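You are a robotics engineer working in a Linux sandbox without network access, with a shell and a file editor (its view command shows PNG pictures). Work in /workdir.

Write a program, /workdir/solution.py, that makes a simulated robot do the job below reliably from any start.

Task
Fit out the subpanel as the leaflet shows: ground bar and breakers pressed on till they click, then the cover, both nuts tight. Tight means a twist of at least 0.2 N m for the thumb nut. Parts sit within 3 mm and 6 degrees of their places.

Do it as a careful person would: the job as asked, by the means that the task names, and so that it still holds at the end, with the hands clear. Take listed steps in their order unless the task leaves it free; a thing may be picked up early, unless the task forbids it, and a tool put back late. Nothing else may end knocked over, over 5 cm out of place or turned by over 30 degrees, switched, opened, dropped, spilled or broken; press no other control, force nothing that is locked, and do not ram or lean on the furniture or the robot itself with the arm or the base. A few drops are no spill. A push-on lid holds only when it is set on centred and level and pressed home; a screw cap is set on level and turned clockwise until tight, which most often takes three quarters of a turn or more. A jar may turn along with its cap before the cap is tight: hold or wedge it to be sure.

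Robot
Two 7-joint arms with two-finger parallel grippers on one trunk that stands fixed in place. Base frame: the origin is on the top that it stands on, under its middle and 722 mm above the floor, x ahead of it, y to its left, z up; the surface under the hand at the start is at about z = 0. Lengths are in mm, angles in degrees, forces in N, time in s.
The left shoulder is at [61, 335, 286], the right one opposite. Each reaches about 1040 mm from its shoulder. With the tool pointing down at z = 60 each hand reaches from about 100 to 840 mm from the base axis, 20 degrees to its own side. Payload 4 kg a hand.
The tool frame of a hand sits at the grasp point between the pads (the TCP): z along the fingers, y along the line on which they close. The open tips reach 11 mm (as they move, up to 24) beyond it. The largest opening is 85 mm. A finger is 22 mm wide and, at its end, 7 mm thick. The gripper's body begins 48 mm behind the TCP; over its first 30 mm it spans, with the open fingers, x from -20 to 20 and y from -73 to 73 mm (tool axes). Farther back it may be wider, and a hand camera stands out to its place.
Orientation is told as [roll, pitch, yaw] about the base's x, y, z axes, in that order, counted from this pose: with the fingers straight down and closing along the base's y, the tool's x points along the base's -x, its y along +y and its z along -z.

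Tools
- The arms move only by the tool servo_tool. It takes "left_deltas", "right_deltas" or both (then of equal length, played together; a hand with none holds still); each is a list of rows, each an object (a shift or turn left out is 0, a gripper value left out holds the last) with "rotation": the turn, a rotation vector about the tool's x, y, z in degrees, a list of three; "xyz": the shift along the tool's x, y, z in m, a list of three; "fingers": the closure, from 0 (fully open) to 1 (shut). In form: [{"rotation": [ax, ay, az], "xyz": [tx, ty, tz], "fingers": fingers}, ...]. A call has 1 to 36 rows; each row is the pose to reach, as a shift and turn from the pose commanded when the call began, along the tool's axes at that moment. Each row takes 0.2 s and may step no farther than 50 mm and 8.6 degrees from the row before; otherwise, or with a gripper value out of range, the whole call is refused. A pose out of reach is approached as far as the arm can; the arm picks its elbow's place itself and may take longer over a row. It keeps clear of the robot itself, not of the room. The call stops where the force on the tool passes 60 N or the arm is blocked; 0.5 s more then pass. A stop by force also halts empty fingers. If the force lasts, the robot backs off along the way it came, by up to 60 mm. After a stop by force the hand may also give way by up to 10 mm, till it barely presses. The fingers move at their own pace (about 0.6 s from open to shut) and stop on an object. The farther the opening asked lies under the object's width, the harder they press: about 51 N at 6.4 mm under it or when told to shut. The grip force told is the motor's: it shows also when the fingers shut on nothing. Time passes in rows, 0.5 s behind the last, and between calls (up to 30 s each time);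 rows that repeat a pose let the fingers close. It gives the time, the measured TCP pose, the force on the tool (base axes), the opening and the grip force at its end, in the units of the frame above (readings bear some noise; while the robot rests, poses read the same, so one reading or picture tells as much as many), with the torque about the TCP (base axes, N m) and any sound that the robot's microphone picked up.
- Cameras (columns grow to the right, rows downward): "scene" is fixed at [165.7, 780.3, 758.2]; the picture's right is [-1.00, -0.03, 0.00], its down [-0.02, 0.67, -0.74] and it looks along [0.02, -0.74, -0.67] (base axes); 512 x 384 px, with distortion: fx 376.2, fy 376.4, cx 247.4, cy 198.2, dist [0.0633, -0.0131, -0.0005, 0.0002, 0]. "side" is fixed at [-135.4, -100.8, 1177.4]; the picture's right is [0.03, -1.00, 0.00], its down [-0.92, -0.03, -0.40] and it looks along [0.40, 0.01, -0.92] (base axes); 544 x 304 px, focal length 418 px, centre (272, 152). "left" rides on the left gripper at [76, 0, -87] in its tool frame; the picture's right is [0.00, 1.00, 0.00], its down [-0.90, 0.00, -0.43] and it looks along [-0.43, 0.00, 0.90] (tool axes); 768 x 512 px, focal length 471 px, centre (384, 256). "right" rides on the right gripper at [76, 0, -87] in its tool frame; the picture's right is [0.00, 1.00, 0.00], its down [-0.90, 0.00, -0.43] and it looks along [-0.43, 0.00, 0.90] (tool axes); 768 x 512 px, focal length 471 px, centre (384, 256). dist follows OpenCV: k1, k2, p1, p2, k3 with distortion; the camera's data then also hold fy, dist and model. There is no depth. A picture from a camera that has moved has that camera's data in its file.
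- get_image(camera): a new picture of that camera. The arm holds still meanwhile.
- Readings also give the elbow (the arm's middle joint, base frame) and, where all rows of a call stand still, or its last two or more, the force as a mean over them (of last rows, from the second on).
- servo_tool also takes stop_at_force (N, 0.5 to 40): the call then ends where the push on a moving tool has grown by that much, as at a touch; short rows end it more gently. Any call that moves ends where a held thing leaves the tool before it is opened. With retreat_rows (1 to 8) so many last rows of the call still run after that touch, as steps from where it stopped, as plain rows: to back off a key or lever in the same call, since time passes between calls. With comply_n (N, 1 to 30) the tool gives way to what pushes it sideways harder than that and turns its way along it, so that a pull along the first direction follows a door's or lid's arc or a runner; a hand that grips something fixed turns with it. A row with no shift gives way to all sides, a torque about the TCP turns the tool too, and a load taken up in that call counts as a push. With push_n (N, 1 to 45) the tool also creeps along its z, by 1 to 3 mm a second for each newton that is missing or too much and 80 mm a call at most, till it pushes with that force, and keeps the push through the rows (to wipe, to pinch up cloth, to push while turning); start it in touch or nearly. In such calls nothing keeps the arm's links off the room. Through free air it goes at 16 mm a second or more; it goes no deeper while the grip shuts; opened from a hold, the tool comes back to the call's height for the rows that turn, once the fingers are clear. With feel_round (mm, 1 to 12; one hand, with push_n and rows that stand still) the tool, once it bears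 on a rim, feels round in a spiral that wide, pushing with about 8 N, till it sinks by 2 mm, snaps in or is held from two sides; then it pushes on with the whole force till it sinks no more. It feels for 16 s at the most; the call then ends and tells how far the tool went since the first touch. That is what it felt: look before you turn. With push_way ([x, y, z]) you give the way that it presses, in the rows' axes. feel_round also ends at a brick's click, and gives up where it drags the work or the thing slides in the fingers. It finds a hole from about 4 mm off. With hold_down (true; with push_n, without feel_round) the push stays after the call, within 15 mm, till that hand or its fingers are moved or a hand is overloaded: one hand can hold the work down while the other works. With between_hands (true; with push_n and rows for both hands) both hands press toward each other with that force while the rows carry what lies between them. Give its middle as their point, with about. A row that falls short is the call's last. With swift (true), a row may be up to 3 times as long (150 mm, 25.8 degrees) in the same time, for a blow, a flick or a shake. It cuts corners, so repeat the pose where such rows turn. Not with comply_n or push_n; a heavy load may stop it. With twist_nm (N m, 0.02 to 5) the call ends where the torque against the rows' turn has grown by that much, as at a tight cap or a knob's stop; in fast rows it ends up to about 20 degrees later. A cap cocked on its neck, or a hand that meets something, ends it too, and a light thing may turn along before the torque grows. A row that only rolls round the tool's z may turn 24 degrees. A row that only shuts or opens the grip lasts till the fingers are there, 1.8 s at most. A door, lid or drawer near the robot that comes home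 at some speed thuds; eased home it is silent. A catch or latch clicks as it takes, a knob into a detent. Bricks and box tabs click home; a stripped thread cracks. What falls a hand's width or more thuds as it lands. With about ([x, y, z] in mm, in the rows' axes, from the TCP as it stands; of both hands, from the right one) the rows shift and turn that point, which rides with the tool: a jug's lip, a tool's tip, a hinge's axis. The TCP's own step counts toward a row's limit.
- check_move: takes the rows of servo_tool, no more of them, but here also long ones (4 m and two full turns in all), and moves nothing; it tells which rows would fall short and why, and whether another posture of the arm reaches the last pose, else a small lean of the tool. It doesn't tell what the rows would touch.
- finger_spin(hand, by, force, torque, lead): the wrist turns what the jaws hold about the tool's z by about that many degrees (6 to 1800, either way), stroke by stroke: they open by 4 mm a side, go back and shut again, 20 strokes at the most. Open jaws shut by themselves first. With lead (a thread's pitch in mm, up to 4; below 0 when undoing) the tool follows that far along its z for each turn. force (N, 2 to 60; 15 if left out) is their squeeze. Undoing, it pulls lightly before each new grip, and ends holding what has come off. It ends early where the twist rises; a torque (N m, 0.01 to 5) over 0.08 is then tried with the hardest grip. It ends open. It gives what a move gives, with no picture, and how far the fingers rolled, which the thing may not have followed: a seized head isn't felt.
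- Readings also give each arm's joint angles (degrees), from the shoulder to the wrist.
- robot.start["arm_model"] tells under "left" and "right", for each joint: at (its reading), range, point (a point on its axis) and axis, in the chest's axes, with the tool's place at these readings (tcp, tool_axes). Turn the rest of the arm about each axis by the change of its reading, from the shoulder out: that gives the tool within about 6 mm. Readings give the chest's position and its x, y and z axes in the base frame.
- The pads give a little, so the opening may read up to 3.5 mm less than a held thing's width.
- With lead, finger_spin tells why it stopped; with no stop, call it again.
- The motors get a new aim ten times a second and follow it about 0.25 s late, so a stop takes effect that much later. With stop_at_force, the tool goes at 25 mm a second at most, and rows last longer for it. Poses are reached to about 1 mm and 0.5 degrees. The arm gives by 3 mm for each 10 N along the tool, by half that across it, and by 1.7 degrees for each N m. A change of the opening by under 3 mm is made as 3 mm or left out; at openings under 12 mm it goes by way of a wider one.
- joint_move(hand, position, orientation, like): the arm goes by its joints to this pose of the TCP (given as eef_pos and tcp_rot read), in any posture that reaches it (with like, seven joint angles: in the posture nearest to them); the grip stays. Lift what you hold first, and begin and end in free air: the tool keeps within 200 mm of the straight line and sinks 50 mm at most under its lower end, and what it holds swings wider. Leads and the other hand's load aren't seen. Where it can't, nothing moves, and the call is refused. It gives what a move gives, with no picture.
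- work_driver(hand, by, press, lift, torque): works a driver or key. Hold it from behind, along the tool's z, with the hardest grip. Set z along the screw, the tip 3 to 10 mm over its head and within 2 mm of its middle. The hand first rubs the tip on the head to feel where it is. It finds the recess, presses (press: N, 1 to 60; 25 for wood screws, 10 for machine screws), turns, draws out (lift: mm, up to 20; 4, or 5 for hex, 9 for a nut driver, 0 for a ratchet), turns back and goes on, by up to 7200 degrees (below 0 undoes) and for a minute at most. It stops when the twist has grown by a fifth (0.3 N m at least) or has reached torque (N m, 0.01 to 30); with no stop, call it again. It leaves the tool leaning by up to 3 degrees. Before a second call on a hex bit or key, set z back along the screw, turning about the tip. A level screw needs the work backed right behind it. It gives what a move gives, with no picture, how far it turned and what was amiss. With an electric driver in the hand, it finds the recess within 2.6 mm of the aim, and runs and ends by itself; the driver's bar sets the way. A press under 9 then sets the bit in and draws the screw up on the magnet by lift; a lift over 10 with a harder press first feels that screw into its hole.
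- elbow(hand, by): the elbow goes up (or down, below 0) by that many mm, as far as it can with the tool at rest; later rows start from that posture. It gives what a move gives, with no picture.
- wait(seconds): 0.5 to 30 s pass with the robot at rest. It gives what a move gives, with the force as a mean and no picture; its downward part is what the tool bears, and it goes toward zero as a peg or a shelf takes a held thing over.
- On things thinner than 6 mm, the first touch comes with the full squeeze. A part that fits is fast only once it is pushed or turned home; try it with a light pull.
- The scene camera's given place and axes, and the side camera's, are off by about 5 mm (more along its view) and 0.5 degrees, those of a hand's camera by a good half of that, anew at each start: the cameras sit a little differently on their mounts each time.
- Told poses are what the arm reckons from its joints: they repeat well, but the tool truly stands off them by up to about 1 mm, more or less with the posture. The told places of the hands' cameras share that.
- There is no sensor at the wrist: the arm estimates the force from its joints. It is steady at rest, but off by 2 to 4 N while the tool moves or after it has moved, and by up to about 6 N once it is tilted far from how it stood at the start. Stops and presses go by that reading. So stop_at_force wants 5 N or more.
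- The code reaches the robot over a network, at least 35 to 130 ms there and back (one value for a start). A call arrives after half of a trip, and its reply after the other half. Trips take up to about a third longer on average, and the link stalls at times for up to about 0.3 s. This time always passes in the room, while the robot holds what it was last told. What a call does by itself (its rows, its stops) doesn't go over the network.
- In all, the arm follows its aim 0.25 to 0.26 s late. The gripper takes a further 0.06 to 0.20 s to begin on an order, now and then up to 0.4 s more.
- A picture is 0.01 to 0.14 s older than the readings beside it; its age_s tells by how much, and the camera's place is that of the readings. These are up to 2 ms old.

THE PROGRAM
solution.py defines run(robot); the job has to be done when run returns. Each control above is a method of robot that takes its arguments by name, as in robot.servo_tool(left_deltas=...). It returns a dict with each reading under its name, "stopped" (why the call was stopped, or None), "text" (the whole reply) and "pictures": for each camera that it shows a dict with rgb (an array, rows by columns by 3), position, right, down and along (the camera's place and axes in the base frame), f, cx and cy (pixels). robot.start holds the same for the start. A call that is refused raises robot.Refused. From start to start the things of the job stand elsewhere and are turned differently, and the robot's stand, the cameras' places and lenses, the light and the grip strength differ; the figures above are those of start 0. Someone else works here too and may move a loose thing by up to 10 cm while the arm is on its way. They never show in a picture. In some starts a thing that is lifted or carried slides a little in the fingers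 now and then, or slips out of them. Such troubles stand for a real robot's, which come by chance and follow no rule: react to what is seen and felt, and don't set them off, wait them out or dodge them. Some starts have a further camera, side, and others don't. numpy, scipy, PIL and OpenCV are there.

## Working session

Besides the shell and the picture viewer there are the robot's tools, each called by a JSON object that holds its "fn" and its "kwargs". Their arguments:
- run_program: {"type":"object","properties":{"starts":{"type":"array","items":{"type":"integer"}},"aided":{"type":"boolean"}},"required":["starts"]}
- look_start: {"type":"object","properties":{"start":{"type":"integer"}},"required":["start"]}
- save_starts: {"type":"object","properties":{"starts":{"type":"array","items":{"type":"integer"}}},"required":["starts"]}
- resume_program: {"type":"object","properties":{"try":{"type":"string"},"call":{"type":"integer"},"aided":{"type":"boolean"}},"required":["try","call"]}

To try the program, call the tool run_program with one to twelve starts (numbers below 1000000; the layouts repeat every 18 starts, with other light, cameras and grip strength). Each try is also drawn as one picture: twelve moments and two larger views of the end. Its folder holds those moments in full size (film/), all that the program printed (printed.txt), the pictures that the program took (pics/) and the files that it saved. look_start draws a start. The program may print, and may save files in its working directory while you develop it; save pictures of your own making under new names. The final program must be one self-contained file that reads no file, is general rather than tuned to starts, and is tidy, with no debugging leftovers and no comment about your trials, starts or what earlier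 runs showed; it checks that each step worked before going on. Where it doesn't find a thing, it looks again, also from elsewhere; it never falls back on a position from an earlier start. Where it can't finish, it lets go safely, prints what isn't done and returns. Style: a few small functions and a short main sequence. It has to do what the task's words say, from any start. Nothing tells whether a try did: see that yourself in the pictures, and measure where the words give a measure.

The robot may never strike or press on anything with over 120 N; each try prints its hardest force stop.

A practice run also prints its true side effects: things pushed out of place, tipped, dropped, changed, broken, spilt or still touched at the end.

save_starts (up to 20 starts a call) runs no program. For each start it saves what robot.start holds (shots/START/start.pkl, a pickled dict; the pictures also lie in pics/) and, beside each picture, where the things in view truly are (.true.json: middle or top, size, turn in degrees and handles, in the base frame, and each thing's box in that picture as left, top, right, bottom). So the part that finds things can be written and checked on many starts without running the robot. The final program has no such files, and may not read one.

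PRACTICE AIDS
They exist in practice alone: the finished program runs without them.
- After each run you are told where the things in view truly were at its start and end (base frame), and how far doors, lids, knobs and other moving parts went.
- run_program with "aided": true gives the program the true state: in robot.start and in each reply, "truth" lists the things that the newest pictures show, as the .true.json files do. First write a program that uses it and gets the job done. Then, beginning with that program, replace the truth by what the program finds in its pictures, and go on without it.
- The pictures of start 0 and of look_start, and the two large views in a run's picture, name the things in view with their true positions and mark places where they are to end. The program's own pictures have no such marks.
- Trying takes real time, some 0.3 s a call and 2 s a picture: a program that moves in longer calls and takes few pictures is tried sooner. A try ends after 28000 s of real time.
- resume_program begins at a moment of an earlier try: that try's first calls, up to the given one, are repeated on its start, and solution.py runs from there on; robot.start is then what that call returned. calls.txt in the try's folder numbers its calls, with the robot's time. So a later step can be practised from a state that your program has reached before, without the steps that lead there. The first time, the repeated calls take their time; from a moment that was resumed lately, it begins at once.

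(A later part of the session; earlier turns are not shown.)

```bash
cd /workdir; cat src/h_plan*; cat src/i_job*
```

```text
# ---------------------------------------------------------------- planning how to get a part to its seat

ROOMY, CRAMPED = 16, 6                      # how much wider than the thing the fingers open


class Site:
    """A place of a thing, inside the box or not, and the grasps that come at it from above there."""

    def __init__(self, kind, place, choice, spare=ROOMY, inside=False):
        self.place, self.spare, self.inside = place, spare, inside
        self.above = kind.raised(place, max(HOVER, at(place, kind.model.corners)[:, 2].min() + 30))
        self.grasps = [grasp for grasp in choice if grasp.suits(place)]
        self.thrift = spare < ROOMY         # a cramped site makes do with smaller margins

    def moved(self, shift):
        site = copy(self)
        site.place, site.above = shift @ self.place, shift @ self.above
        return site

    def opening(self, grasp):
        return min(grasp.width + self.spare, FULL_OPEN)

    def tools(self, grasp):
        """The tool's poses: gripping, lifted with the thing, and drawn back without it."""
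        gripping, lifted = self.place @ grasp.tool, self.above @ grasp.tool
        back = (.6 * (gripping[2, 3] - lifted[2, 3])) * gripping[:2, 2]
        return gripping, lifted, pose(*back) @ lifted

    def room(self, space, grasp):
        """The hand's clearance on its ways to and from the thing."""
        gripping, *ends = self.tools(grasp)
        tools = [gripping + share * (end - gripping) for end in ends for share in (.2, .5, 1)]
        return space.hand_room([gripping] + tools).min() + 4 * self.thrift


def levelled(place):
    """The place turned the least so that the thing's most upright axis stands plumb."""
    axis = np.abs(place[2, :3]).argmax()
    tilt = np.cross(place[:3, axis] * np.sign(place[2, axis]), Z)
    return frame(Rotation.from_rotvec(tilt).as_matrix() @ place[:3, :3], place[:3, 3])


def site_of(bench, thing, spare=ROOMY):
    """The site of a loose thing; the bar, which lies aslant on the bench, is taken as if it lay level."""
    kind, place = thing.kind, thing.place
    if kind is BAR and not thing.askew:
        place = levelled(place @ pose(*kind.model.middle)) @ pose(*-kind.model.middle)
    return Site(kind, place, kind.fitting + kind.carrying + kind.awkward * (spare < ROOMY), spare, bench.in_box(thing))


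class Planner:
    """Finds the next move of one thing toward its seat, by way of stops on the bench if need be."""

    def __init__(self, bench, thing, seats):
        self.bench, self.thing, self.kind = bench, thing, thing.kind
        self.seats = [Site(self.kind, seat, self.kind.fitting, CRAMPED, True) for seat in seats]
        self.around = Body(bench.obstacles(thing) + bench.rest + [hand.arm.foot for hand in bench.hands])
        self.stops = [self.stops_for(rest) for rest in self.kind.rests]
        self.space, self.option, self.solvable = map(cache, (self.space, self.option, self.solvable))

    def stops_for(self, rest):
        """Free places on the bench at which the thing can rest this way up, the handiest first."""
        site, skin = site_of(self.bench, Thing(self.kind, rest)), at(rest, self.kind.skin)
        radius = norm(skin[:, :2]).max()
        spots = self.bench.spots(.6 * radius + 60)
        room = self.around.distance(spots) - radius
        reach = np.array([norm((spots - hand.arm.shoulder)[:, :2]) for hand in self.bench.hands])
        rank = np.abs(reach - 450).clip(80).sum(0) / 2 + norm(spots - self.thing.middle) / 5 - 3 * room.clip(None, 80)
        rank += [self.exposure(spot) for spot in spots]
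        chosen, sites = [], []
        for spot in spots[np.argsort(rank)[:300]]:
            if len(chosen) < 8 and all(norm(spot - other) > 100 for other in chosen):
                shifts = [pose(*spot[:2], yaw=yaw) for yaw in (0, 90, 180, 270, 45, 135, 225, 315)]
                free = [site.moved(shift) for shift in shifts if self.around.distance(at(shift, skin)).min() > 20]
                chosen, sites = chosen + [spot] * bool(free), sites + free
        return sites

    def exposure(self, point):
        """A cost for working near the bench's edge, over which a part could fall."""
        return max(0, 260 - self.bench.inset(point))

    def space(self, hand, opening, inside):
        parked = self.bench.other(hand).arm.links(REST_POSTURE)
        return Space(hand.arm, self.bench.obstacles(self.thing, inside) + parked, opening)

    def option(self, hand, site, grasp):
        """What it costs to use the grasp at the site (or inf), and the postures lifted and drawn back."""
        space, tools = self.space(hand, site.opening(grasp), site.inside), site.tools(grasp)
        postures = hand.arm.postures(tools[0])
        if len(postures) and (room := site.room(space, grasp)) > 0:
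            arm_room, ends, needed = space.arm_room(postures), [], 5 - 13 * site.thrift
            good = arm_room > needed
            for tool in tools[1:]:
                angles, reached = hand.arm.follow(postures, tool)
                ends.append(angles)
                good &= reached & (np.abs(angles - postures).max(1) < 45)
                if good.any():
                    arm_room = np.minimum(arm_room, space.arm_room(angles))
                    good &= arm_room > needed
            if good.any():
                lean = np.degrees(np.arccos(np.clip(-tools[0][2, 2], -1, 1)))
                cost = (hand.strain(postures) + 2 * np.maximum(50 - arm_room, 0))[good].min()
                return cost + lean ** 2 / 40 + 8 * max(0, 6 - room), ends[0][good], ends[1][good]
        return np.inf, None, None

    def moves(self, site, stops_left, lean):
        """Yields cost, hand, grasp and end of the moves from the site that lead on to the seat, if there is one."""
        for ends in self.stops if stops_left else [self.seats]:
            shared = [grasp for grasp in site.grasps if ends and grasp.suits(ends[0].place)
                      and (stops_left or grasp in self.kind.fitting and grasp.lean <= lean)]
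            takes = [(hand, grasp) for hand, grasp in product(self.bench.hands, shared)
                     if not stops_left or self.option(hand, site, grasp)[0] < np.inf]
            for end in ends if takes else ():
                if not (stops_left and self.seats) or self.solvable(end, stops_left - 1, lean):
                    for hand, grasp in takes:
                        if (cost := self.option(hand, end, grasp)[0]) < np.inf:
                            if (cost := cost + self.option(hand, site, grasp)[0]) < np.inf:
                                yield cost + self.carry(hand, site, end, grasp), hand, grasp, end

    def carry(self, hand, site, end, grasp):
        """A cost for the way from site to site, by how far the joints have to go and where it ends."""
        first, last = (self.option(hand, stop, grasp)[1] for stop in (site, end))
        return .8 * np.abs(first[:, None] - last).max(2).min() + self.exposure(end.place[:3, 3])

    def solvable(self, site, stops_left, lean):
        return next(self.moves(site, stops_left, lean), None)

    def least_lean(self):
        """How far from upright the tool has to lean at the seat."""
        leans = (grasp.lean for seat in self.seats for grasp in seat.grasps for hand in self.bench.hands
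                 if self.option(hand, seat, grasp)[0] < np.inf)
        return min(leans, default=0)

    def next_move(self, stops, spare):
        """The best of the first moves found with so many stops: cost, hand, grasp, start and end; or None."""
        site, lean, moves = site_of(self.bench, self.thing, spare), self.least_lean(), []
        untried = (move for move in self.moves(site, stops, lean) if self.bench.misses[move[1:3]] < 2)
        for cost, hand, grasp, end in islice(untried, 60):
            cost += self.solvable(end, stops - 1, lean)[0] if stops and self.seats else 0
            moves.append((cost + 100 * self.bench.misses[hand, grasp], hand, grasp, site, end))
        return min(moves, key=lambda move: move[0], default=None)

# ---------------------------------------------------------------- handling a part

def look_at_held(bench, hand):
    """Measures how the thing sits in the fingers, in which it can slide and swing."""
    view, held, tool = bench.picture(hand), hand.held, hand.pose
    model, slips = held.kind.model, np.array([3, 1, 3, 2, 5, 2])
    place, met, _ = fit([view], model, tool @ held.place, slips * [.1, 1, .1, .3, .1, .3], tool, (10, 6, 3))
    if met < .78 or norm(at(place, model.middle) - at(tool @ held.place, model.middle)) > 2.5:
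        fits = [fit([view], model, tool @ pose(x, 0, z, pitch=swing) @ held.place, slips, tool, (20, 12, 6, 3))
                for x, z, swing in product((-12, -6, 0, 6, 12), (0, 7), (-12, 0, 12))]
        outward = [found for found in fits if (inv(tool) @ found[0] @ inv(held.place))[2, 3] > -3]
        place, met, _ = max([(place, met + .06, None)] + outward, key=lambda found: found[1])
    if met < .38:
        raise Setback(f'the {held.kind.name} cannot be made out in the fingers')
    held.place = inv(tool) @ place


def look_again(bench, hand, thing, postures):
    """Goes to a posture above the thing and makes sure that it still lies there."""
    planned = thing.place
    bench.go(hand, postures)
    if thing not in bench.recognise(bench.picture(hand)) and thing in bench.loose:
        view = bench.view_of(hand, thing.middle, 330)
        if view and thing not in bench.recognise(view) and thing in bench.loose:
            bench.lose(thing)
        bench.go(hand, postures)
    if thing not in bench.loose or norm(step_between(planned, thing.place)) > 20:
        raise Setback(f'the {thing.kind.name} does not lie as expected')


def pick(bench, hand, thing, grasp, spare):
    """Takes the thing from above, and lifts it."""
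    site, name = site_of(bench, thing, spare), thing.kind.name
    gripping, lifted, back = site.tools(grasp)
    bench.misses[hand, grasp] += 1
    if site.room(Space(hand.arm, bench.obstacles(thing, site.inside), site.opening(grasp)), grasp) < -2:
        raise Setback(f'there is no room to take the {name} this way')
    hand.open(site.opening(grasp))
    hand.reach(back)
    hand.slide(gripping, stride=5, stop_at_force=10)
    if norm(step_between(hand.pose, gripping)) < 4:
        hand.open(0)
    if abs(hand.width - grasp.width) > 4.5:
        hand.open(site.opening(grasp))
        bench.doubt(thing)
        raise Setback(f'the fingers missed the {name}')
    bench.loose.remove(thing)
    hand.held, hand.planned = Thing(thing.kind, inv(hand.pose) @ thing.place), grasp
    hand.reach(lifted, stride=12)
    bench.misses.clear()
    hand.draw_in()
    look_at_held(bench, hand)


def lower(hand, place, pauses):
    """Lowers the held thing to the place till it bears, truing it up at the heights given."""
    tool = place @ inv(hand.held.place)
    if norm(step_between(hand.aim, tool)[3:]) > 18:
        raise Setback(f'the {hand.held.kind.name} has swung round in the fingers')
    hand.reach(pose(z=hand.height_over(place)) @ tool)
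    height = hand.aim[2, 3] - tool[2, 3]
    for pause in [pause for pause in pauses if pause < height] + [-4]:
        if hand.slide(pose(z=pause - height) @ hand.aim, stride=4 if pause > 0 else 2, stop_at_force=8)['stopped']:
            return
        height = pause
        if pause > 0:
            hand.settle(place)


def draw_back(hand, kind, grasp):
    """Takes the open hand away from a thing that it held by this grasp."""
    hand.slide(Site(kind, hand.pose @ inv(grasp.tool), []).tools(grasp)[2], stride=10)


def let_go(hand, spare):
    """Takes the push off the held thing, opens and draws back."""
    hand.slide(pose(z=hand.pose[2, 3] - hand.aim[2, 3]) @ hand.aim)
    kind, grasp, hand.held = hand.held.kind, hand.grasp(), None
    hand.open(hand.width + spare)
    draw_back(hand, kind, grasp)


def set_down(bench, hand, place):
    look_at_held(bench, hand)
    lower(hand, place, (12,))
    if hand.height_over(place) > 7:
        bench.rest.append(peg(*place[:2, 3], 30, (0, 30)))
        raise Setback('something is in the way on the bench')
    bench.loose.append(Thing(hand.held.kind, place))
    let_go(hand, ROOMY)


def descend(hand, seat, proud):
    """Lowers the held part till it is so near its seat, or till a light push shows that it truly bears."""
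    height = np.inf
    while proud < hand.height_over(seat) < height - 2:
        lower(hand, seat, (66, 19))
        if (height := hand.height_over(seat)) > proud:
            hand.bear_down()


def insert(bench, hand, seat, proud):
    """Brings the held part to within so many mm above its seat.

    It feels round where it catches on its seat, and tries beside where it catches higher up. A part
    that seems only a little too high may have slid in the fingers, so it is first looked at again.
    """
    start = hand.pose
    for attempt, aside in enumerate((0, 0, 1.2, -1.2, 2, -2)):
        look_at_held(bench, hand)
        descend(hand, seat @ pose(aside), proud)
        for feeling in ({'feel_round': 2}, {}, {'feel_round': 3}, {}):
            if (proud if attempt else 10) < hand.height_over(seat) < 40:
                hand.bear_down(**feeling)
        if hand.height_over(seat) <= proud:
            return
        hand.lift(start[2, 3] - hand.pose[2, 3] + 6)
    raise Setback(f'the {hand.held.kind.name} does not go into its place')


def press(bench, hand, latched):
    """Presses straight down, harder and harder, till so many parts are latched."""
    resting = hand.force
    for _ in range(12):
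        if bench.latched() < latched and hand.force[2] < 50:
            hand.slide(pose(*.08 * (hand.force - resting)[:2], -2.2) @ hand.aim, stride=1.5)


def press_home(bench, hand, seat):
    latched, sounds = bench.latched(), bench.sounds.copy()
    insert(bench, hand, seat, 5.5)
    press(bench, hand, latched + 1)
    if not {'snap', 'click'} & set(bench.sounds - sounds):
        raise Setback(f'the {hand.held.kind.name} did not click')
    let_go(hand, CRAMPED)


def press_again(bench, thing, latched):
    """Presses on a fitted part with shut fingers."""
    site = Site(thing.kind, thing.place, thing.kind.pressing)
    for grasp, hand in product(site.grasps, bench.hands):
        above = site.tools(grasp)[1]
        if len(postures := hand.arm.postures(above)) and len(hand.arm.postures(site.tools(grasp)[0])):
            bench.park(bench.other(hand))
            hand.open(0)
            bench.go(hand, postures)
            hand.slide(pose(z=-3) @ site.tools(grasp)[0], stride=4, stop_at_force=8)
            press(bench, hand, latched)
            return hand.reach(above)


def secure(bench):
    """If a part was heard to pop out, presses on the fitted ones, those near the latest first."""
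    parts = [thing for thing in bench.fitted if thing.kind.pressing]
    covered = any(thing.kind is COVER for thing in bench.fitted)
    for thing in sorted(parts, key=lambda thing: norm(thing.middle - bench.fitted[-1].middle)):
        if bench.latched() < len(parts) and not (covered and thing.kind is BAR):
            press_again(bench, thing, len(parts))
    if bench.latched() < len(parts):
        bench.sounds['pop'] -= len(parts) - bench.latched()
        bench.faults.append('a part popped out and did not click in again')
    return True


def lay_on(bench, hand, seat):
    insert(bench, hand, seat, 3)
    let_go(hand, CRAMPED)


NUT_RUN = 1700                              # a nut that binds before it has turned so far is not down
NUT_WIDTH, NUT_CLEAR = 26, 34


def swing_room(hand, space, tool, centre, way):
    """How far the tool can swing about a stud: clockwise if the way is 1, the other way if it is -1."""
    angles = hand.angles[None]
    for degrees in range(0, 100, 10):
        angles, reached = hand.arm.follow(angles, swung(tool, centre, way * degrees))
        if not reached[0] or space.room(angles)[0] < 0:
            return degrees - 10
    return degrees


def plan_strokes(bench, hand, centre):
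    """Where the strokes on a nut begin, and their length; the fingertips stay above the breakers' noses."""
    space = Space(hand.arm, MAST + bench.walls + bench.leaflet + bench.other(hand).solids(), NUT_CLEAR)
    closing, plans = unit(hand.pose[:3, 1] * [1, 1, 0]), []
    for lean in range(-15, 16, 5):
        tool = grasp_pair(centre + 11 * Z, closing, turn(closing, lean) @ -Z, NUT_WIDTH, lean)[0].tool
        ahead, behind = (swing_room(hand, space, tool, centre, way) for way in (1, -1))
        span = min(ahead + behind, 120)
        start = swung(tool, centre, -(behind - (ahead + behind - span) / 2))
        plans.append((min(span, 80) - 3 * abs(lean), start, span))
    return max(plans, key=lambda plan: plan[0])[1:]


def wind(hand, centre, start, span, most):
    """Turns a nut stroke by stroke, by so many degrees at most; returns after how many it stalls, or inf."""
    turned = stalls = 0
    while turned < most and stalls < 4:
        hand.reach(start)
        hand.open(0)
        if abs(hand.width - NUT_WIDTH) > 4.5:
            raise Setback('the thumb nut is not on its stud')
        gone = abs(hand.swing(centre, span))
        hand.open(NUT_CLEAR)
        turned, stalls = turned + gone, (stalls + 1) * (gone < min(40, abs(span) - 1))
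    return turned if stalls == 4 else np.inf


def screw_on(bench, hand, seat):
    """Sets the nut on its stud and turns it tight; one that binds too early is backed off and started anew."""
    insert(bench, hand, seat, 10)
    centre = seat[:3, 3]
    start, span = plan_strokes(bench, hand, centre)
    if span < 30:
        raise Setback('there is no room to turn the thumb nut')
    hand.held = None
    hand.open(NUT_CLEAR)
    hand.aim = hand.pose
    for _ in range(3):
        if NUT_RUN < (turned := wind(hand, centre, start, span, 3000)) < np.inf:
            break
        if turned <= NUT_RUN:
            wind(hand, centre, swung(start, centre, span), -span, NUT_RUN + 360)
    else:
        bench.faults.append('a thumb nut is not tight')
    hand.rise()


# ---------------------------------------------------------------- the job

STEPS = ([(BAR, [pose(0, 50, 2.5, yaw) for yaw in (0, 180)], press_home)]
         + [(BREAKERS[colour], [pose(np.mean(slot_span(slot)), -26, 16)], press_home)
            for slot, colour in SLOT_COLOURS.items()]
         + [(COVER, [pose(z=66)], lay_on)]
         + [(NUT, [pose(side * STUD_X, 0, 68)], screw_on) for side in (-1, 1)])


def choose(bench, kind, seats):
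    """A planner and its next move: for the handiest part of this kind, or else for a thing in its way."""
    parts = sorted((thing for thing in bench.loose if thing.kind is kind),
                   key=lambda thing: norm(thing.middle - bench.box[:3, 3]))
    parts = [part for part in parts if part.askew] or parts
    planners = [Planner(bench, part, [bench.box @ seat for seat in seats]) for part in parts]
    for spare, stops, planner in product((ROOMY, CRAMPED + 2), range(4), planners):
        if move := planner.next_move(stops, spare):
            return planner, move
    for part in parts:
        for thing in sorted(bench.loose, key=lambda thing: norm(thing.middle - part.middle))[1:]:
            if norm(thing.middle - part.middle) < 130 and thing.kind is not COVER:
                if move := (planner := Planner(bench, thing, [])).next_move(1, ROOMY):
                    return planner, move
        bench.lose(part)
    raise Impasse(f'no {kind.name} can be reached' if parts else f'no {kind.name} is to be seen')


def advance(bench, kind, seats, fasten):
    """Takes a part one move on toward its seat; tells whether it is now fitted."""
    bench.search(kind)
    planner, (_, hand, grasp, site, end) = choose(bench, kind, seats)
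    bench.park(bench.other(hand))
    hand.open(site.opening(grasp))
    look_again(bench, hand, planner.thing, planner.option(hand, site, grasp)[2])
    pick(bench, hand, planner.thing, grasp, site.spare)
    postures, seated = planner.option(hand, end, hand.grasp())[1], end in planner.seats
    if postures is None and seated:
        raise Setback(f'the {kind.name} sits askew in the fingers')
    bench.go(hand, planner.option(hand, end, grasp)[1] if postures is None else postures)
    if seated:
        seat = hand.box @ inv(bench.box) @ end.place
        fasten(bench, hand, seat)
        bench.fitted.append(Thing(kind, seat))
        bench.wanted.remove(kind)
    else:
        set_down(bench, hand, end.place)
    return seated


def put_aside(bench, hand):
    """Sets the held thing down on a free spot of the bench, or where it is if none can be reached."""
    planner = Planner(bench, Thing(hand.held.kind, hand.pose @ hand.held.place), [])
    options = (planner.option(hand, site, grasp)[1] for grasp in (hand.grasp(), hand.planned)
               for sites in planner.stops for site in sites if grasp.suits(site.place))
    for postures in islice((postures for postures in options if postures is not None), 3):
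        with suppress(Impasse):
            bench.go(hand, postures)
            break
    hand.slide(pose(z=-hand.pose[2, 3]) @ hand.aim, stride=5, stop_at_force=8)
    bench.clues.append(hand.pose[:3, 3])
    let_go(hand, ROOMY)


def recover(bench):
    """Gets both hands empty and up in free air."""
    for hand in bench.hands * 4:
        with suppress(Setback):
            if hand.held:
                hand.open(0)
            if hand.held and hand.width < 4:
                bench.clues.append(hand.pose[:3, 3])
                hand.held = None
            hand.rise()
            if hand.held:
                put_aside(bench, hand)


def persist(bench, step, *arguments):
    """Repeats a step till it tells that it is done, setback after setback, as long as there is hope."""
    patience, reason = 24, 'it takes too many moves'
    while patience > 0 and not any(hand.held for hand in bench.hands):
        patience -= 1
        try:
            if step(bench, *arguments):
                return
        except Setback as setback:
            print(f'Setback: {setback}.')
            patience, reason = patience - 6 * isinstance(setback, Impasse), setback
            recover(bench)
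    raise Setback(reason)


def run(robot):
    bench = Bench(robot, [kind for kind, _, _ in STEPS])
    try:
        persist(bench, Bench.survey)
        for kind, seats, fasten in STEPS:
            persist(bench, advance, kind, seats, fasten)
            persist(bench, secure)
    except Setback as setback:
        recover(bench)
        bench.faults += [str(setback), 'not fitted: ' + ', '.join(kind.name for kind in bench.wanted)]
    print('Not done: ' + '; '.join(bench.faults) if bench.faults else 'The subpanel is fitted out.')
    for hand in bench.hands:
        with suppress(Setback):
            bench.park(hand)
```

```bash
cd /workdir; cat src/e_kinds* src/f_hand* src/g_bench*
```

```text
# ---------------------------------------------------------------- finding and gripping each sort of thing

ALL_ROUND = np.arange(-165, 181, 15)


class Grasp:
    """A way to hold a thing: the tool's pose in the thing's frame, and the width between the pads."""

    def __init__(self, tool, width, lean=0):
        self.tool, self.width, self.lean = tool, width, lean

    def suits(self, place):
        """Whether it comes from above, with the pads side by side, at a thing in this place."""
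        _, closing, way = place[2, :3] @ self.tool[:3, :3]
        return way < -.47 and abs(closing) < .6


def grasp_pair(tip, closing, way, width, lean):
    """The two grasps, half a turn apart, that bring the fingertips to this point from this way."""
    return [Grasp(frame(np.c_[sign * np.cross(closing, way), sign * closing, way], tip - tip_reach(width) * way),
                  width, abs(lean)) for sign in (1, -1)]


def grasps(solids, centre, room, closing, width, leans=ALL_ROUND):
    """Grasps through a centre, as deep as the palm and the room for the fingertips around it allow."""
    corners = np.vstack([rings.reshape(-1, 3) for rings, _ in solids]) - centre
    body, pads, found = Body(solids), skin_points(fingers(width + 6)[:2], 4), []
    for lean in leans:
        way = turn(closing, lean) @ (Y if closing[2] else -Z)
        ahead = np.abs(way) > .1
        spare = np.subtract(room, 11 * np.abs(np.cross(closing, way)))[ahead] / np.abs(way[ahead])
        depth = min(*spare, 52 + (corners @ way).min(), 12)
        found += grasp_pair(centre + depth * way, closing, way, width, lean)
    return [grasp for grasp in found if body.distance(at(grasp.tool, pads)).min() > 0]


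class Kind:
    """A sort of thing: its shape, the ways it rests, and the patch of colour that gives it away."""

    def __init__(self, name, solids, rests, labels, areas, anchor, hull=None, yaws=24,
                 spread=(8, 8, 0, 0, 0, 10)):
        self.name, self.model, self.hull = name, Model(solids), hull or solids[:3]
        self.labels, self.areas, self.anchor, self.spread = labels, areas, anchor, spread
        self.yaws = np.arange(yaws) * 360 / yaws
        self.skin = skin_points(self.hull, 30)
        self.rests = [self.raised(pose(pitch=pitch, roll=roll) @ pose(*-self.model.middle), 0)
                      for pitch, roll in rests]
        self.fitting, self.carrying = [], []        # grasps that also serve at the seat, and others
        self.awkward = []                           # grasps for cramped places only
        self.pressing = []                          # ways to set the shut fingers on it

    def raised(self, place, height):
        """The place shifted so that the thing's lowest point is at this height."""
        return pose(z=height - at(place, self.model.corners)[:, 2].min()) @ place

    def match(self, view, guess):
        """A guess refined in the view, and how well it matches there, from 0 to 1."""
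        place, met, _ = fit([view], self.model, guess, self.spread, reaches=(10, 5, 2))
        return place, met * overlap(view, self.model, place)[0]

    def find_at(self, view, pixel):
        """The place that best explains a patch of this kind's colour, and how well."""
        guesses = []
        for rest, yaw in product(self.rests, self.yaws):
            place = pose(yaw=yaw) @ rest
            anchor = at(place, self.anchor)
            place = pose(*view.at_height(pixel[None], anchor[2])[0] - anchor) @ place
            guesses.append(overlap(view, self.model, place, play=2))
        guesses.sort(key=lambda guess: -guess[0])
        guesses = [overlap(view, self.model, place, play=3) for _, place in guesses[:5]]
        matches = [self.match(view, place) for score, place in guesses if score > .68]
        return max(matches, key=lambda match: match[1], default=(None, 0))

    def find_askew(self, views, point):
        """The place, any way up, that best explains a patch of this kind's colour at the point, and how well."""
        dice, centre = np.random.default_rng(0), pose(*self.model.middle)
        places = np.array([pose(*point, yaw) @ frame(rest[:3, :3]) @ pose(*np.negative(self.anchor))
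                           for rest, yaw in product(self.rests, range(0, 360, 6))])
        for size in (5, 3.5, 2.5, 1.8, 1.2, .8, .5, .3):
            steps = dice.normal(0, size, (4000, 6)) * dice.random((4000, 1)) * [1.5, 1.5, 1.5, 4, 4, 4]
            pivots = pose(*self.anchor) if size > 2 else centre
            places = places[np.arange(4000) % len(places)] @ pivots @ [screw(step) for step in steps] @ inv(pivots)
            scores = np.mean([likeness(view, self.model, places, .8 + size) for view in views], 0)
            places = places[np.argsort(-scores)[:int(20 + 60 * size)]]
        return places[0], scores.max()


def breaker_kind(name, colour, label):
    solids = breaker(colour)
    kind = Kind(name, solids, [(0, 0), (90, 0), (-90, 0), (0, 90), (0, -90)], [label], (40, 2200), (0, -6.5, 68))
    half = kind.model.high[0]
    kind.fitting = grasps(solids, (0, 0, 56), (99, 99, 7), Y, 42, (0, 8, -8))
    kind.pressing = [grasp for lean in (0, 8, -8) for grasp in grasp_pair((0, 14, 62), X, turn(Y, lean) @ -Z, 0, lean)]
    for closing, width in ((Y, 72), (X, 2 * half)):
        kind.carrying += grasps(solids, (0, 0, 26), (half - 3, 33, 23), closing, width)
        kind.awkward += grasps(solids, (0, 0, 26), (half - 3, 33, 23), closing, width, ALL_ROUND + 7.5)
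    for shoulder in (-35, 35):
        kind.carrying += grasps(solids, (0, shoulder, 24), (half - 3, 11, 99), Z, 48)
    return kind


def bar_kind():
    solids = bar()
    kind = Kind('ground bar', solids, [(0, 0), (90, 0), (-90, 0), (0, 96), (0, -96), (0, 180)],
                [GREEN], (100, 4500), (0, 0, 6), solids[:2])
    kind.fitting = grasps(kind.hull, (0, 0, 27), (57, 99, 4), Y, 12, (0, 8, -8))
    kind.pressing = grasp_pair((0, 0, 32), X, -Z, 0, 0)
    for height, room, closing, width in ((22, (57, 99, 7), Y, 12), (16, (57, 5, 99), Z, 32)):
        kind.carrying += grasps(kind.hull, (0, 0, height), room, closing, width)
        kind.awkward += grasps(kind.hull, (0, 0, height), room, closing, width, ALL_ROUND + 7.5)
    return kind


def nut_kind():
    kind = Kind('thumb nut', nut(), [(0, 0), (0, 90), (120, 90), (240, 90), (0, 180)], [BLACK, DARK],
                (280, 1400), (0, 0, 10), [block(13, 13, (0, 18))], 12)
    for spin, lean in product(turn(Z, range(0, 180, 30)), [5, -5, 10, -10, *ALL_ROUND]):
        way = turn(Y, lean) @ -Z
        room = np.array([10.5, 0, 3.5 if way[2] > 0 else 5.5 if abs(lean) < 15 else 9])
        tip = 12 * Z + np.sign(way.round(3)) * (room - 11 * np.abs(np.cross(Y, way)))
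        (kind.fitting if abs(lean) < 15 else kind.carrying).extend(
            grasp_pair(spin @ tip, spin @ Y, spin @ way, 26, lean))
    return kind


def cover_kind():
    solids = cover()
    kind = Kind('cover', solids, [(0, 0)], [GREEN, RED, BLUE], (1500, 6000), (0, 36.5, 2),
                [block(145, 85, (0, 2)), solids[-1]], 72, (8, 8, 8, 4, 4, 4))
    kind.fitting = grasps(solids[-1:], (0, 11.8, 15), (99, 99, 7.5), Y, 12, (0, 15, -15))
    for closing, width in ((Y, 12), (X, 59)):
        kind.carrying += grasps(solids[-1:], (0, 11.8, 15), (99, 99, 10), closing, width, range(-50, 51, 10))
    return kind


BREAKERS = {'green': breaker_kind('40 A breaker', 'green', GREEN),
            'red': breaker_kind('20 A breaker', 'red', RED),
            'blue': breaker_kind('15 A breaker', 'blue', BLUE)}
BAR, NUT, COVER = bar_kind(), nut_kind(), cover_kind()
BOX = Kind('box', box(), [(0, 0)], [BLACK], (7000, 35000), (0, -26, 15), box_hull(), 60)


def find_leaflet(views, box_place):
    """The leaflet's place behind the box: where its board hides the bench and its surround does not."""
    xs, ys = np.linspace(-195, 195, 7), np.linspace(15, 280, 6)
    board = at(LEAFLET_BOARD, [(x, y, 0) for x, y in product(xs, ys)])
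    surround = np.vstack([at(LEAFLET_BOARD, [(x, y, 0) for x, y in product((-250, -225, 225, 250), ys[:4])]),
                          list(product(xs, (-110, -130), [0]))])
    points, woody = np.vstack([board, surround]), np.arange(len(board) + len(surround)) >= len(board)
    best, dice = np.array([0, 370, 0.]), np.random.default_rng(0)
    for scale in (1, .4, .15, .06):
        tries = best + dice.normal(0, scale * np.array([150, 80, 10]), (1200, 3))
        places = [box_place @ pose(x, y, 0, yaw) for x, y, yaw in tries]
        spread, votes = np.vstack([at(place, points) for place in places]), 0
        for view in views:
            pixels, depth = view.project(spread)
            agrees = (view.label_at(pixels) == WOOD) == np.tile(woody, len(tries))
            votes = votes + np.where(agrees, 1, -2) * view.shows(pixels, depth)
        winner = votes.reshape(len(tries), -1).sum(1).argmax()
        best = tries[winner]
    return places[winner]


def find_top(views):
    """Corners of an area that is surely bench: the hull of the largest patch that all views show as wood."""
    grid = np.stack(np.meshgrid(np.arange(-300, 1200, 6), np.arange(-1000, 1000, 6), [0.]), 3)[:, :, 0]
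    wood, other = False, False
    for view in views:
        pixels, depth = view.project(grid.reshape(-1, 3))
        shown, woody = view.shows(pixels, depth) & (depth < 900), view.label_at(pixels) == WOOD
        wood, other = wood | shown & woody, other | shown & ~woody
    mask = cv2.erode((wood & ~other).reshape(grid.shape[:2]).astype(np.uint8), np.ones((3, 3)))
    _, patches, stats, _ = cv2.connectedComponentsWithStats(mask)
    largest = patches == 1 + stats[1:, cv2.CC_STAT_AREA].argmax()
    return cv2.convexHull(np.float32(grid[largest][:, :2]))[:, 0]

# ---------------------------------------------------------------- moving a hand

HOVER = 105                                 # height of a carried thing's underside
FAR_OUT = 790                               # from the shoulder, as seen from above
TIGHT = .3                                  # N m


class Hand:
    """One arm with its gripper and its camera."""

    def __init__(self, robot, side, readings, sounds):
        self.robot, self.side, self.readings, self.sounds = robot, side, readings, sounds
        self.arm = Arm(robot.start['arm_model'][side], robot.start['chest position'])
        self.aim = self.pose
        self.mount = np.eye(4)              # the camera's true place against its told one
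        self.box = None                     # the box's place as this arm reckons it
        self.held = None                    # the thing in the fingers, placed in the tool's frame
        self.planned = None                 # the grasp by which it was taken

    @property
    def pose(self):
        roll, pitch, yaw = self.readings[self.side + '_tcp_rot']
        return pose(*self.readings[self.side + '_eef_pos'], yaw, pitch, roll) @ DOWN

    @property
    def angles(self):
        return np.array(self.readings[self.side + '_joint angles'], float)

    @property
    def width(self):
        return float(np.clip(self.readings[self.side + '_width'], 0, FULL_OPEN))

    @property
    def force(self):
        return np.array(self.readings[self.side + '_contact_force'], float)

    def grasp(self):
        """The grasp as it truly is."""
        return Grasp(inv(self.held.place), self.width)

    def solids(self):
        return self.arm.links(self.angles) + placed(PALM + fingers(self.width), self.pose)

    def call(self, control, **arguments):
        try:
            reply = getattr(self.robot, control)(**arguments)
        except self.robot.Refused as refusal:
            raise Refusal(f'{control} was refused: {refusal}') from None
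        self.readings.update(reply)
        self.sounds.update(re.findall(r'\w+', ' '.join(re.findall('heard:(.*)', reply['text']))))
        if self.held and control != 'get_image' and 'left the tool' in (reply['stopped'] or ''):
            self.aim = self.pose
            raise Setback(f'the {self.held.kind.name} slipped out')
        return reply

    def servo(self, rows, **options):
        return self.call('servo_tool', **{self.side + '_deltas': rows}, **options)

    def open(self, width):
        closure = float(np.clip(1 - width / FULL_OPEN, 0, 1))
        self.servo([{'fingers': closure}] * 2)

    def slide(self, target, stride=20, **options):
        """Moves the tool in a straight line, by so many mm a row."""
        start, step = self.aim, step_between(self.aim, target)
        count = int(min(36, max(norm(step[:3]) / stride, norm(step[3:]) / 5) + 1))
        rows = [{'xyz': (part[:3] / 1000).tolist(), 'rotation': part[3:].tolist()}
                for part in np.linspace(0, step, count + 1)[1:]]
        reply = self.servo(rows, **options)
        self.aim = target
        if reply['stopped'] and "on the row's line" in reply['stopped']:
            gone = step_between(start, self.pose)
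            self.aim = start @ screw(step * np.clip(gone @ step / (step @ step + 1e-9), 0, 1))
        elif reply['stopped']:
            self.aim = self.pose
        return reply

    def reach(self, target, **options):
        """A straight move that has to arrive."""
        stopped = self.slide(target, **options)['stopped']
        if stopped or norm(step_between(self.pose, target)) > 6:
            raise Setback(f'the {self.side} hand did not arrive: {stopped or "it fell short"}')

    def lift(self, height):
        """Goes straight up into free air, where the aim is known again after a push."""
        self.slide(pose(z=height) @ self.pose, stride=10)
        self.aim = self.pose

    def rise(self):
        """Lifts the fingers and what they hold clear of the bench's things."""
        solids = placed(fingers(self.width) + (self.held.solids() if self.held else []), self.pose)
        lowest = min(rings[..., 2].min() for rings, _ in solids)
        if lowest < HOVER - 5:
            self.lift(HOVER - lowest)

    def draw_in(self):
        """Brings a load in from full stretch, where the shoulder is too weak to swing it up."""
        out = (self.aim[:3, 3] - self.arm.shoulder) * [1, 1, 0]
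        if norm(out) > FAR_OUT + 40:
            self.slide(pose(*FAR_OUT * unit(out) - out) @ self.aim, stride=10)

    def settle(self, target):
        """Takes out what the held thing lags sideways behind the place aimed at."""
        for _ in range(4):
            lag = (target - self.pose @ self.held.place)[:2, 3]
            if not .3 < norm(lag) < 5:
                return
            self.slide(pose(*.8 * lag) @ self.aim)

    def bear_down(self, **options):
        """Follows the held thing down with a light push, till it bears."""
        self.servo([{}] * 2, push_n=10, push_way=(-self.aim[2, :3]).tolist(), **options)
        self.aim = self.pose

    def swing(self, centre, degrees):
        """Screws clockwise about the upright through a point till the twist rises; returns how far it got."""
        start, down = self.aim, -self.aim[2, :3]
        rows = [{'xyz': (down * part * THREAD / 360 / 1000).tolist(), 'rotation': (down * part).tolist()}
                for part in np.linspace(0, degrees, abs(degrees) // 8 + 2)[1:]]
        stopped = self.servo(rows, about=at(inv(start), centre).tolist(), twist_nm=TIGHT)['stopped']
        self.aim = self.pose if stopped else swung(start, centre, degrees, THREAD)
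        return step_between(start, self.aim)[3:] @ down

    def height_over(self, place):
        """How far the held thing is above this place."""
        return self.pose[2, 3] - (place @ inv(self.held.place))[2, 3]

    def travel(self, stops):
        """Moves by the joints through the stops."""
        for angles in in_pieces(stops)[1:]:
            target = self.arm.tool_pose(angles)
            rpy = Rotation.from_matrix((target @ DOWN)[:3, :3]).as_euler('xyz', degrees=True)
            reply = self.call('joint_move', hand=self.side, position=target[:3, 3].tolist(),
                              orientation=rpy.tolist(), like=angles.tolist())
            self.aim = self.pose if reply['stopped'] else target
            if reply['stopped']:
                raise Setback(f'the {self.side} arm was stopped: {reply["stopped"]}')

    def strain(self, angles):
        """How awkward each row of joint angles is."""
        return np.abs(angles[:, [0, 2, 4]]) @ [.5, .7, .4] + 3 * np.maximum(15 - self.arm.leeway(angles), 0)

    def effort(self, angles):
        """A rank for rows of joint angles: a short way there, and an easy posture."""
        way = np.abs(angles - self.angles)
        return .4 * way.max(1) + .1 * way.sum(1) + self.strain(angles)

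# ---------------------------------------------------------------- knowing the bench

NEAR_ROOM = np.array([(x, side * y) for x, y in ((540, 252), (312, 480), (-300, 480)) for side in (-1, 1)])
SURVEY = [(330, 130), (680, 160), (380, 520), (60, 560), (40, 140)]     # mirrored for the right hand
ROUND_BOX = [((100, 30), 400, 90), ((-90, -30), 250, 180), ((-100, 30), 400, 270), ((90, -30), 250, 0)]
ASKEW_MATCH, FAIR_MATCH, GOOD_MATCH, SURE_MATCH = .3, .42, .52, .62


class Thing:
    def __init__(self, kind, place, score=1., askew=False):
        self.kind, self.place, self.score = kind, place, score
        self.askew = askew                  # it does not lie flat on the bench

    @property
    def middle(self):
        return at(self.place, self.kind.model.middle)

    def solids(self):
        return placed(self.kind.hull, self.place)


def solids_of(things):
    return [solid for thing in things for solid in thing.solids()]


def walls_round(points, yaws):
    """Walls, facing these ways, round points on the bench."""
    return [block(((points @ pose(yaw=yaw)[:2, 0]).max(), 3000), 3000, 3000, place=pose(yaw=yaw)) for yaw in yaws]


def camera_tools(target, distance, lean):
    """Tool poses from which the camera looks at the target, leaning by so much."""
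    return [pose(*target, yaw=bearing, pitch=lean) @ pose(z=distance) @ DOWN @ pose(yaw=roll) @ inv(CAMERA)
            for bearing, roll in product(range(0, 360, 30), (0, 90, 180, 270) if lean else (0,))]


class Bench:
    """The two hands, and what they have seen."""

    def __init__(self, robot, parts):
        readings, self.sounds = dict(robot.start), Counter()
        self.hands = [Hand(robot, side, readings, self.sounds) for side in ('left', 'right')]
        self.misses = Counter()             # tries to take a part since the last that worked, by hand and grasp
        self.wanted = list(parts)           # the kinds of the parts that are not fitted yet
        self.loose, self.fitted, self.leaflet = [], [], []
        self.top = None                     # corners of the bench top
        self.walls = walls_round(NEAR_ROOM, range(0, 360, 45))
        self.clues = []                     # points near which parts went missing
        self.rest = []                      # the room that the cover's rest may take
        self.box = None
        self.faults = []                    # what is not as it should be

    def other(self, hand):
        return self.hands[hand is self.hands[0]]

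    def latched(self):
        """How many parts have clicked in and not popped out again."""
        return self.sounds['snap'] + self.sounds['click'] - self.sounds['pop']

    def inset(self, point):
        """How far a point lies inside the edges of the bench top."""
        return cv2.pointPolygonTest(self.top, (float(point[0]), float(point[1])), True)

    def spots(self, margin, spacing=30):
        """A grid of points on the bench top, so far from its edges."""
        grid = product(range(-90, 1000, spacing), range(-810, 900, spacing), [8.])
        return np.array([spot for spot in grid if self.inset(spot) > margin])

    def fixtures(self, inside=False):
        box = [] if self.box is None else placed(BOX.hull if inside else CLOSED_BOX, self.box)
        return self.leaflet + box + solids_of(self.fitted)

    def in_box(self, thing):
        return bool((np.abs(at(inv(self.box), thing.middle)[:2]) < (145, 85)).all())

    def obstacles(self, without=None, inside=False):
        loose = solids_of(thing for thing in self.loose if thing is not without)
        return MAST + self.walls + self.fixtures(inside) + loose

    def space(self, hand, margin=25):
        """The room for long moves, which keep well above the bench."""
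        floor = block(3000, 3000, 290 if self.box is None else 55)
        obstacles = self.obstacles() + self.other(hand).solids() + [floor]
        return Space(hand.arm, obstacles, hand.width, hand.held.solids() if hand.held else (), margin)

    def go(self, hand, postures):
        """Moves the arm to the easiest of these postures to which there is a way."""
        spaces = [self.space(hand, margin) for margin in (25, 8)]
        for space, posture in product(spaces, postures[np.argsort(hand.effort(postures))][:3]):
            for detour in range(3):
                if not (stops := space.route(hand.angles, posture, detour)):
                    break
                with suppress(Refusal):
                    return hand.travel(space.flattened(stops) if hand.held and not detour else stops)
        raise Impasse(f'the {hand.side} arm found no free way')

    def park(self, hand):
        if np.abs(hand.angles - REST_POSTURE)[:6].max() > 15:
            self.go(hand, np.r_[REST_POSTURE[:6], np.clip(hand.angles[6], -120, 120)][None])

    def picture(self, hand):
        picture = hand.call('get_image', camera=hand.side)['pictures'][hand.side]
        in_the_way = MAST + self.other(hand).solids() + hand.arm.links(hand.angles)[:3]
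        return View(picture, hand, in_the_way + placed(fingers(hand.width), hand.pose))

    def view_of(self, hand, target, distance, heading=None):
        """A picture of the target, with the camera standing out toward the heading; or None."""
        self.park(self.other(hand))
        if hand.width < FULL_OPEN - 5:
            hand.open(FULL_OPEN)
        space = self.space(hand)
        for lean in (0, 15, 30, 42):
            tools = [tool for tool in camera_tools(target, distance / np.cos(np.radians(lean)), lean)
                     if tool[2, 2] < -.4 and (heading is None or at(pose(yaw=-heading), tool[:3, 0])[0] > .6)]
            postures = np.vstack([np.zeros((0, 7))] + [hand.arm.postures(tool) for tool in tools])
            if len(postures) and (room := space.room(postures)).max() > 10:
                with suppress(Setback):
                    self.go(hand, postures[room > 10])
                    return self.picture(hand)
        return None

    def recognise(self, view):
        """Brings the loose things up to date: checks those known, looks for others, returns those seen."""
        view = view.behind(self.fixtures())
        seen = [thing for thing in list(self.loose) if thing.askew or self.confirm(view, thing)]
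        view = view.behind(solids_of(thing for thing in seen if thing.score > SURE_MATCH and thing.kind is not NUT))
        for kind in dict.fromkeys(self.wanted):
            for pixel in view.blobs(kind.labels, *kind.areas):
                place, score = kind.find_at(view, pixel)
                thing = Thing(kind, place, score)
                if score > GOOD_MATCH and outline(view, kind.model, place)[4] > .55 and not self.in_box(thing):
                    seen.append(self.admit(thing, seen))
        return [thing for thing in self.loose if thing in seen]

    def confirm(self, view, thing):
        """Refines a known thing's place if the view shows it; forgets it if the view shows bare bench."""
        kind = thing.kind
        if outline(view, kind.model, thing.place)[4] > .3:
            view = view.behind(solids_of(other for other in self.loose if other is not thing))
            if outline(view, kind.model, thing.place)[4] > .55:
                place, score = kind.match(view, thing.place)
                if score > FAIR_MATCH:
                    thing.place, thing.score = place, score
                    return True
            if bare(view, kind.model, thing.place):
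                self.lose(thing)
        return False

    def lose(self, thing):
        self.loose.remove(thing)
        self.clues.append(thing.middle)

    def doubt(self, thing):
        """Forgets a thing that lay askew, as no later picture would correct its place."""
        if thing.askew:
            self.lose(thing)

    def admit(self, new, seen):
        """Takes in a thing just found, unless a better match lies there; returns it as it is kept."""
        rivals = [thing for thing in self.loose if norm(thing.middle - new.middle) < 35]
        if any(new.score < min(thing.score, 1 if thing in seen else SURE_MATCH) + .05 for thing in rivals):
            return None
        kept = next((thing for thing in rivals if thing.kind is new.kind), new)
        kept.place, kept.score, kept.askew = new.place, new.score, new.askew
        self.loose = [thing for thing in self.loose if thing not in rivals] + [kept]
        if new.kind is COVER and not self.rest:
            self.rest = [peg(*new.middle[:2], 250, (0, 30))]
        return kept

    def missing(self):
        return list(Counter(self.wanted) - Counter(thing.kind for thing in self.loose))

    def recognise_askew(self, views, kind):
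        """Looks for one thing of this kind that lies in the box, on it or against something."""
        known, tried, best = Body(MAST + solids_of(self.loose + self.fitted)), [], (None, ASKEW_MATCH)
        for point in crossings(views, kind.labels, kind.areas):
            if known.distance(point) > 0 and all(norm(point - other) > 10 for other in tried):
                tried.append(point)
                showing = [view for view in views if view.shows(*view.project(point[None]))]
                place, score = kind.find_askew(showing, point)
                if score > best[1] and known.distance(at(place, kind.model.middle)) > 3:
                    best = place, score
        if best[0] is not None:
            self.loose.append(Thing(kind, best[0], GOOD_MATCH, askew=True))

    def inspect(self, point, sides):
        """Looks for the missing parts round a point, from so many sides."""
        views = []
        for bearing in range(0, 360, 360 // sides):
            target = at(pose(*point[:2], yaw=bearing), (80 * (sides > 1), 0, 0))
            for hand in sorted(self.hands, key=lambda hand: abs(norm(hand.arm.shoulder - point) - 500)):
                if self.missing() and (view := self.view_of(hand, target, 400)):
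                    self.recognise(view)
                    views.append(view)
                    break
        for kind in self.missing():
            self.recognise_askew(views, kind)

    def sweep(self, kinds, origin, sides=1):
        """Looks all over the bench, from a point outward, while parts of these kinds are missing."""
        for spot in sorted(self.spots(0, 230), key=lambda spot: norm(spot - origin)):
            if set(kinds) & set(self.missing()):
                self.inspect(spot, sides)

    def search(self, kind):
        """Looks for missing parts where they last were, and for those of this kind farther and farther off."""
        clues, self.clues, middle = self.clues[::-1][:3], [], self.box[:3, 3]
        for clue in clues:
            self.inspect(clue, 3)
        lacking = all(thing.kind is not kind for thing in self.loose)
        if clues or lacking:
            if kind in self.missing():
                self.inspect(middle, 3)
            for sides in (1, 3)[:1 + lacking]:
                self.sweep([kind], (clues + [middle])[0], sides)

    def survey(self):
        """Looks over the bench from high up, and finds the box, the leaflet and the parts."""
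        for hand in self.hands:
            hand.slide(pose(z=max(0, 400 - hand.pose[2, 3])) @ hand.pose)
        views, boxes = [], []
        for heading in (None, 90, 270):
            for (hand, side), (x, y) in product(zip(self.hands, (1, -1)), SURVEY):
                if view := self.view_of(hand, (x, side * y, 0), 520, heading):
                    views.append(view)
                    boxes += [BOX.find_at(view, pixel) for pixel in view.blobs(BOX.labels, *BOX.areas)]
            self.box, score = max(boxes, key=lambda match: match[1], default=(None, 0))
            if score > GOOD_MATCH:
                break
            self.box = None
        else:
            raise Impasse('the box was not found')
        self.top = find_top(views)
        yaw = np.degrees(np.arctan2(self.box[1, 0], self.box[0, 0]))
        self.walls = walls_round(np.vstack([NEAR_ROOM, self.top]), yaw + np.arange(0, 360, 90))
        self.leaflet = placed(LEAFLET, find_leaflet([view.behind(self.fixtures()) for view in views], self.box))
        views = [view for hand in self.hands for view in self.calibrate(hand)] + views
        for view in views[::-1]:
            self.recognise(view)
        self.sweep(self.wanted, self.box[:3, 3])
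        return True

    def calibrate(self, hand):
        """Measures the camera's mount and the box together, from pictures all round the box."""
        views = []
        for swing in (0, 45, 90):
            for (x, y), distance, heading in ROUND_BOX:
                if view := self.view_of(hand, at(self.box, (x, y, 30)), distance + swing / 2, heading + swing):
                    views.append(view)
            if len(views) > 2:
                hand.box, met, mount = fit([view.behind(self.leaflet) for view in views], BOX.model, self.box,
                                           (5, 5, .3, .05, .05, 1), None, (16, 10, 6, 4, 2, 2), (3, 3, 3, .3, .3, .3))
                if met > SURE_MATCH:
                    hand.mount = hand.mount @ mount
                    self.box = hand.box
                    return views
        raise Impasse(f'the {hand.side} camera could not measure the box')
```

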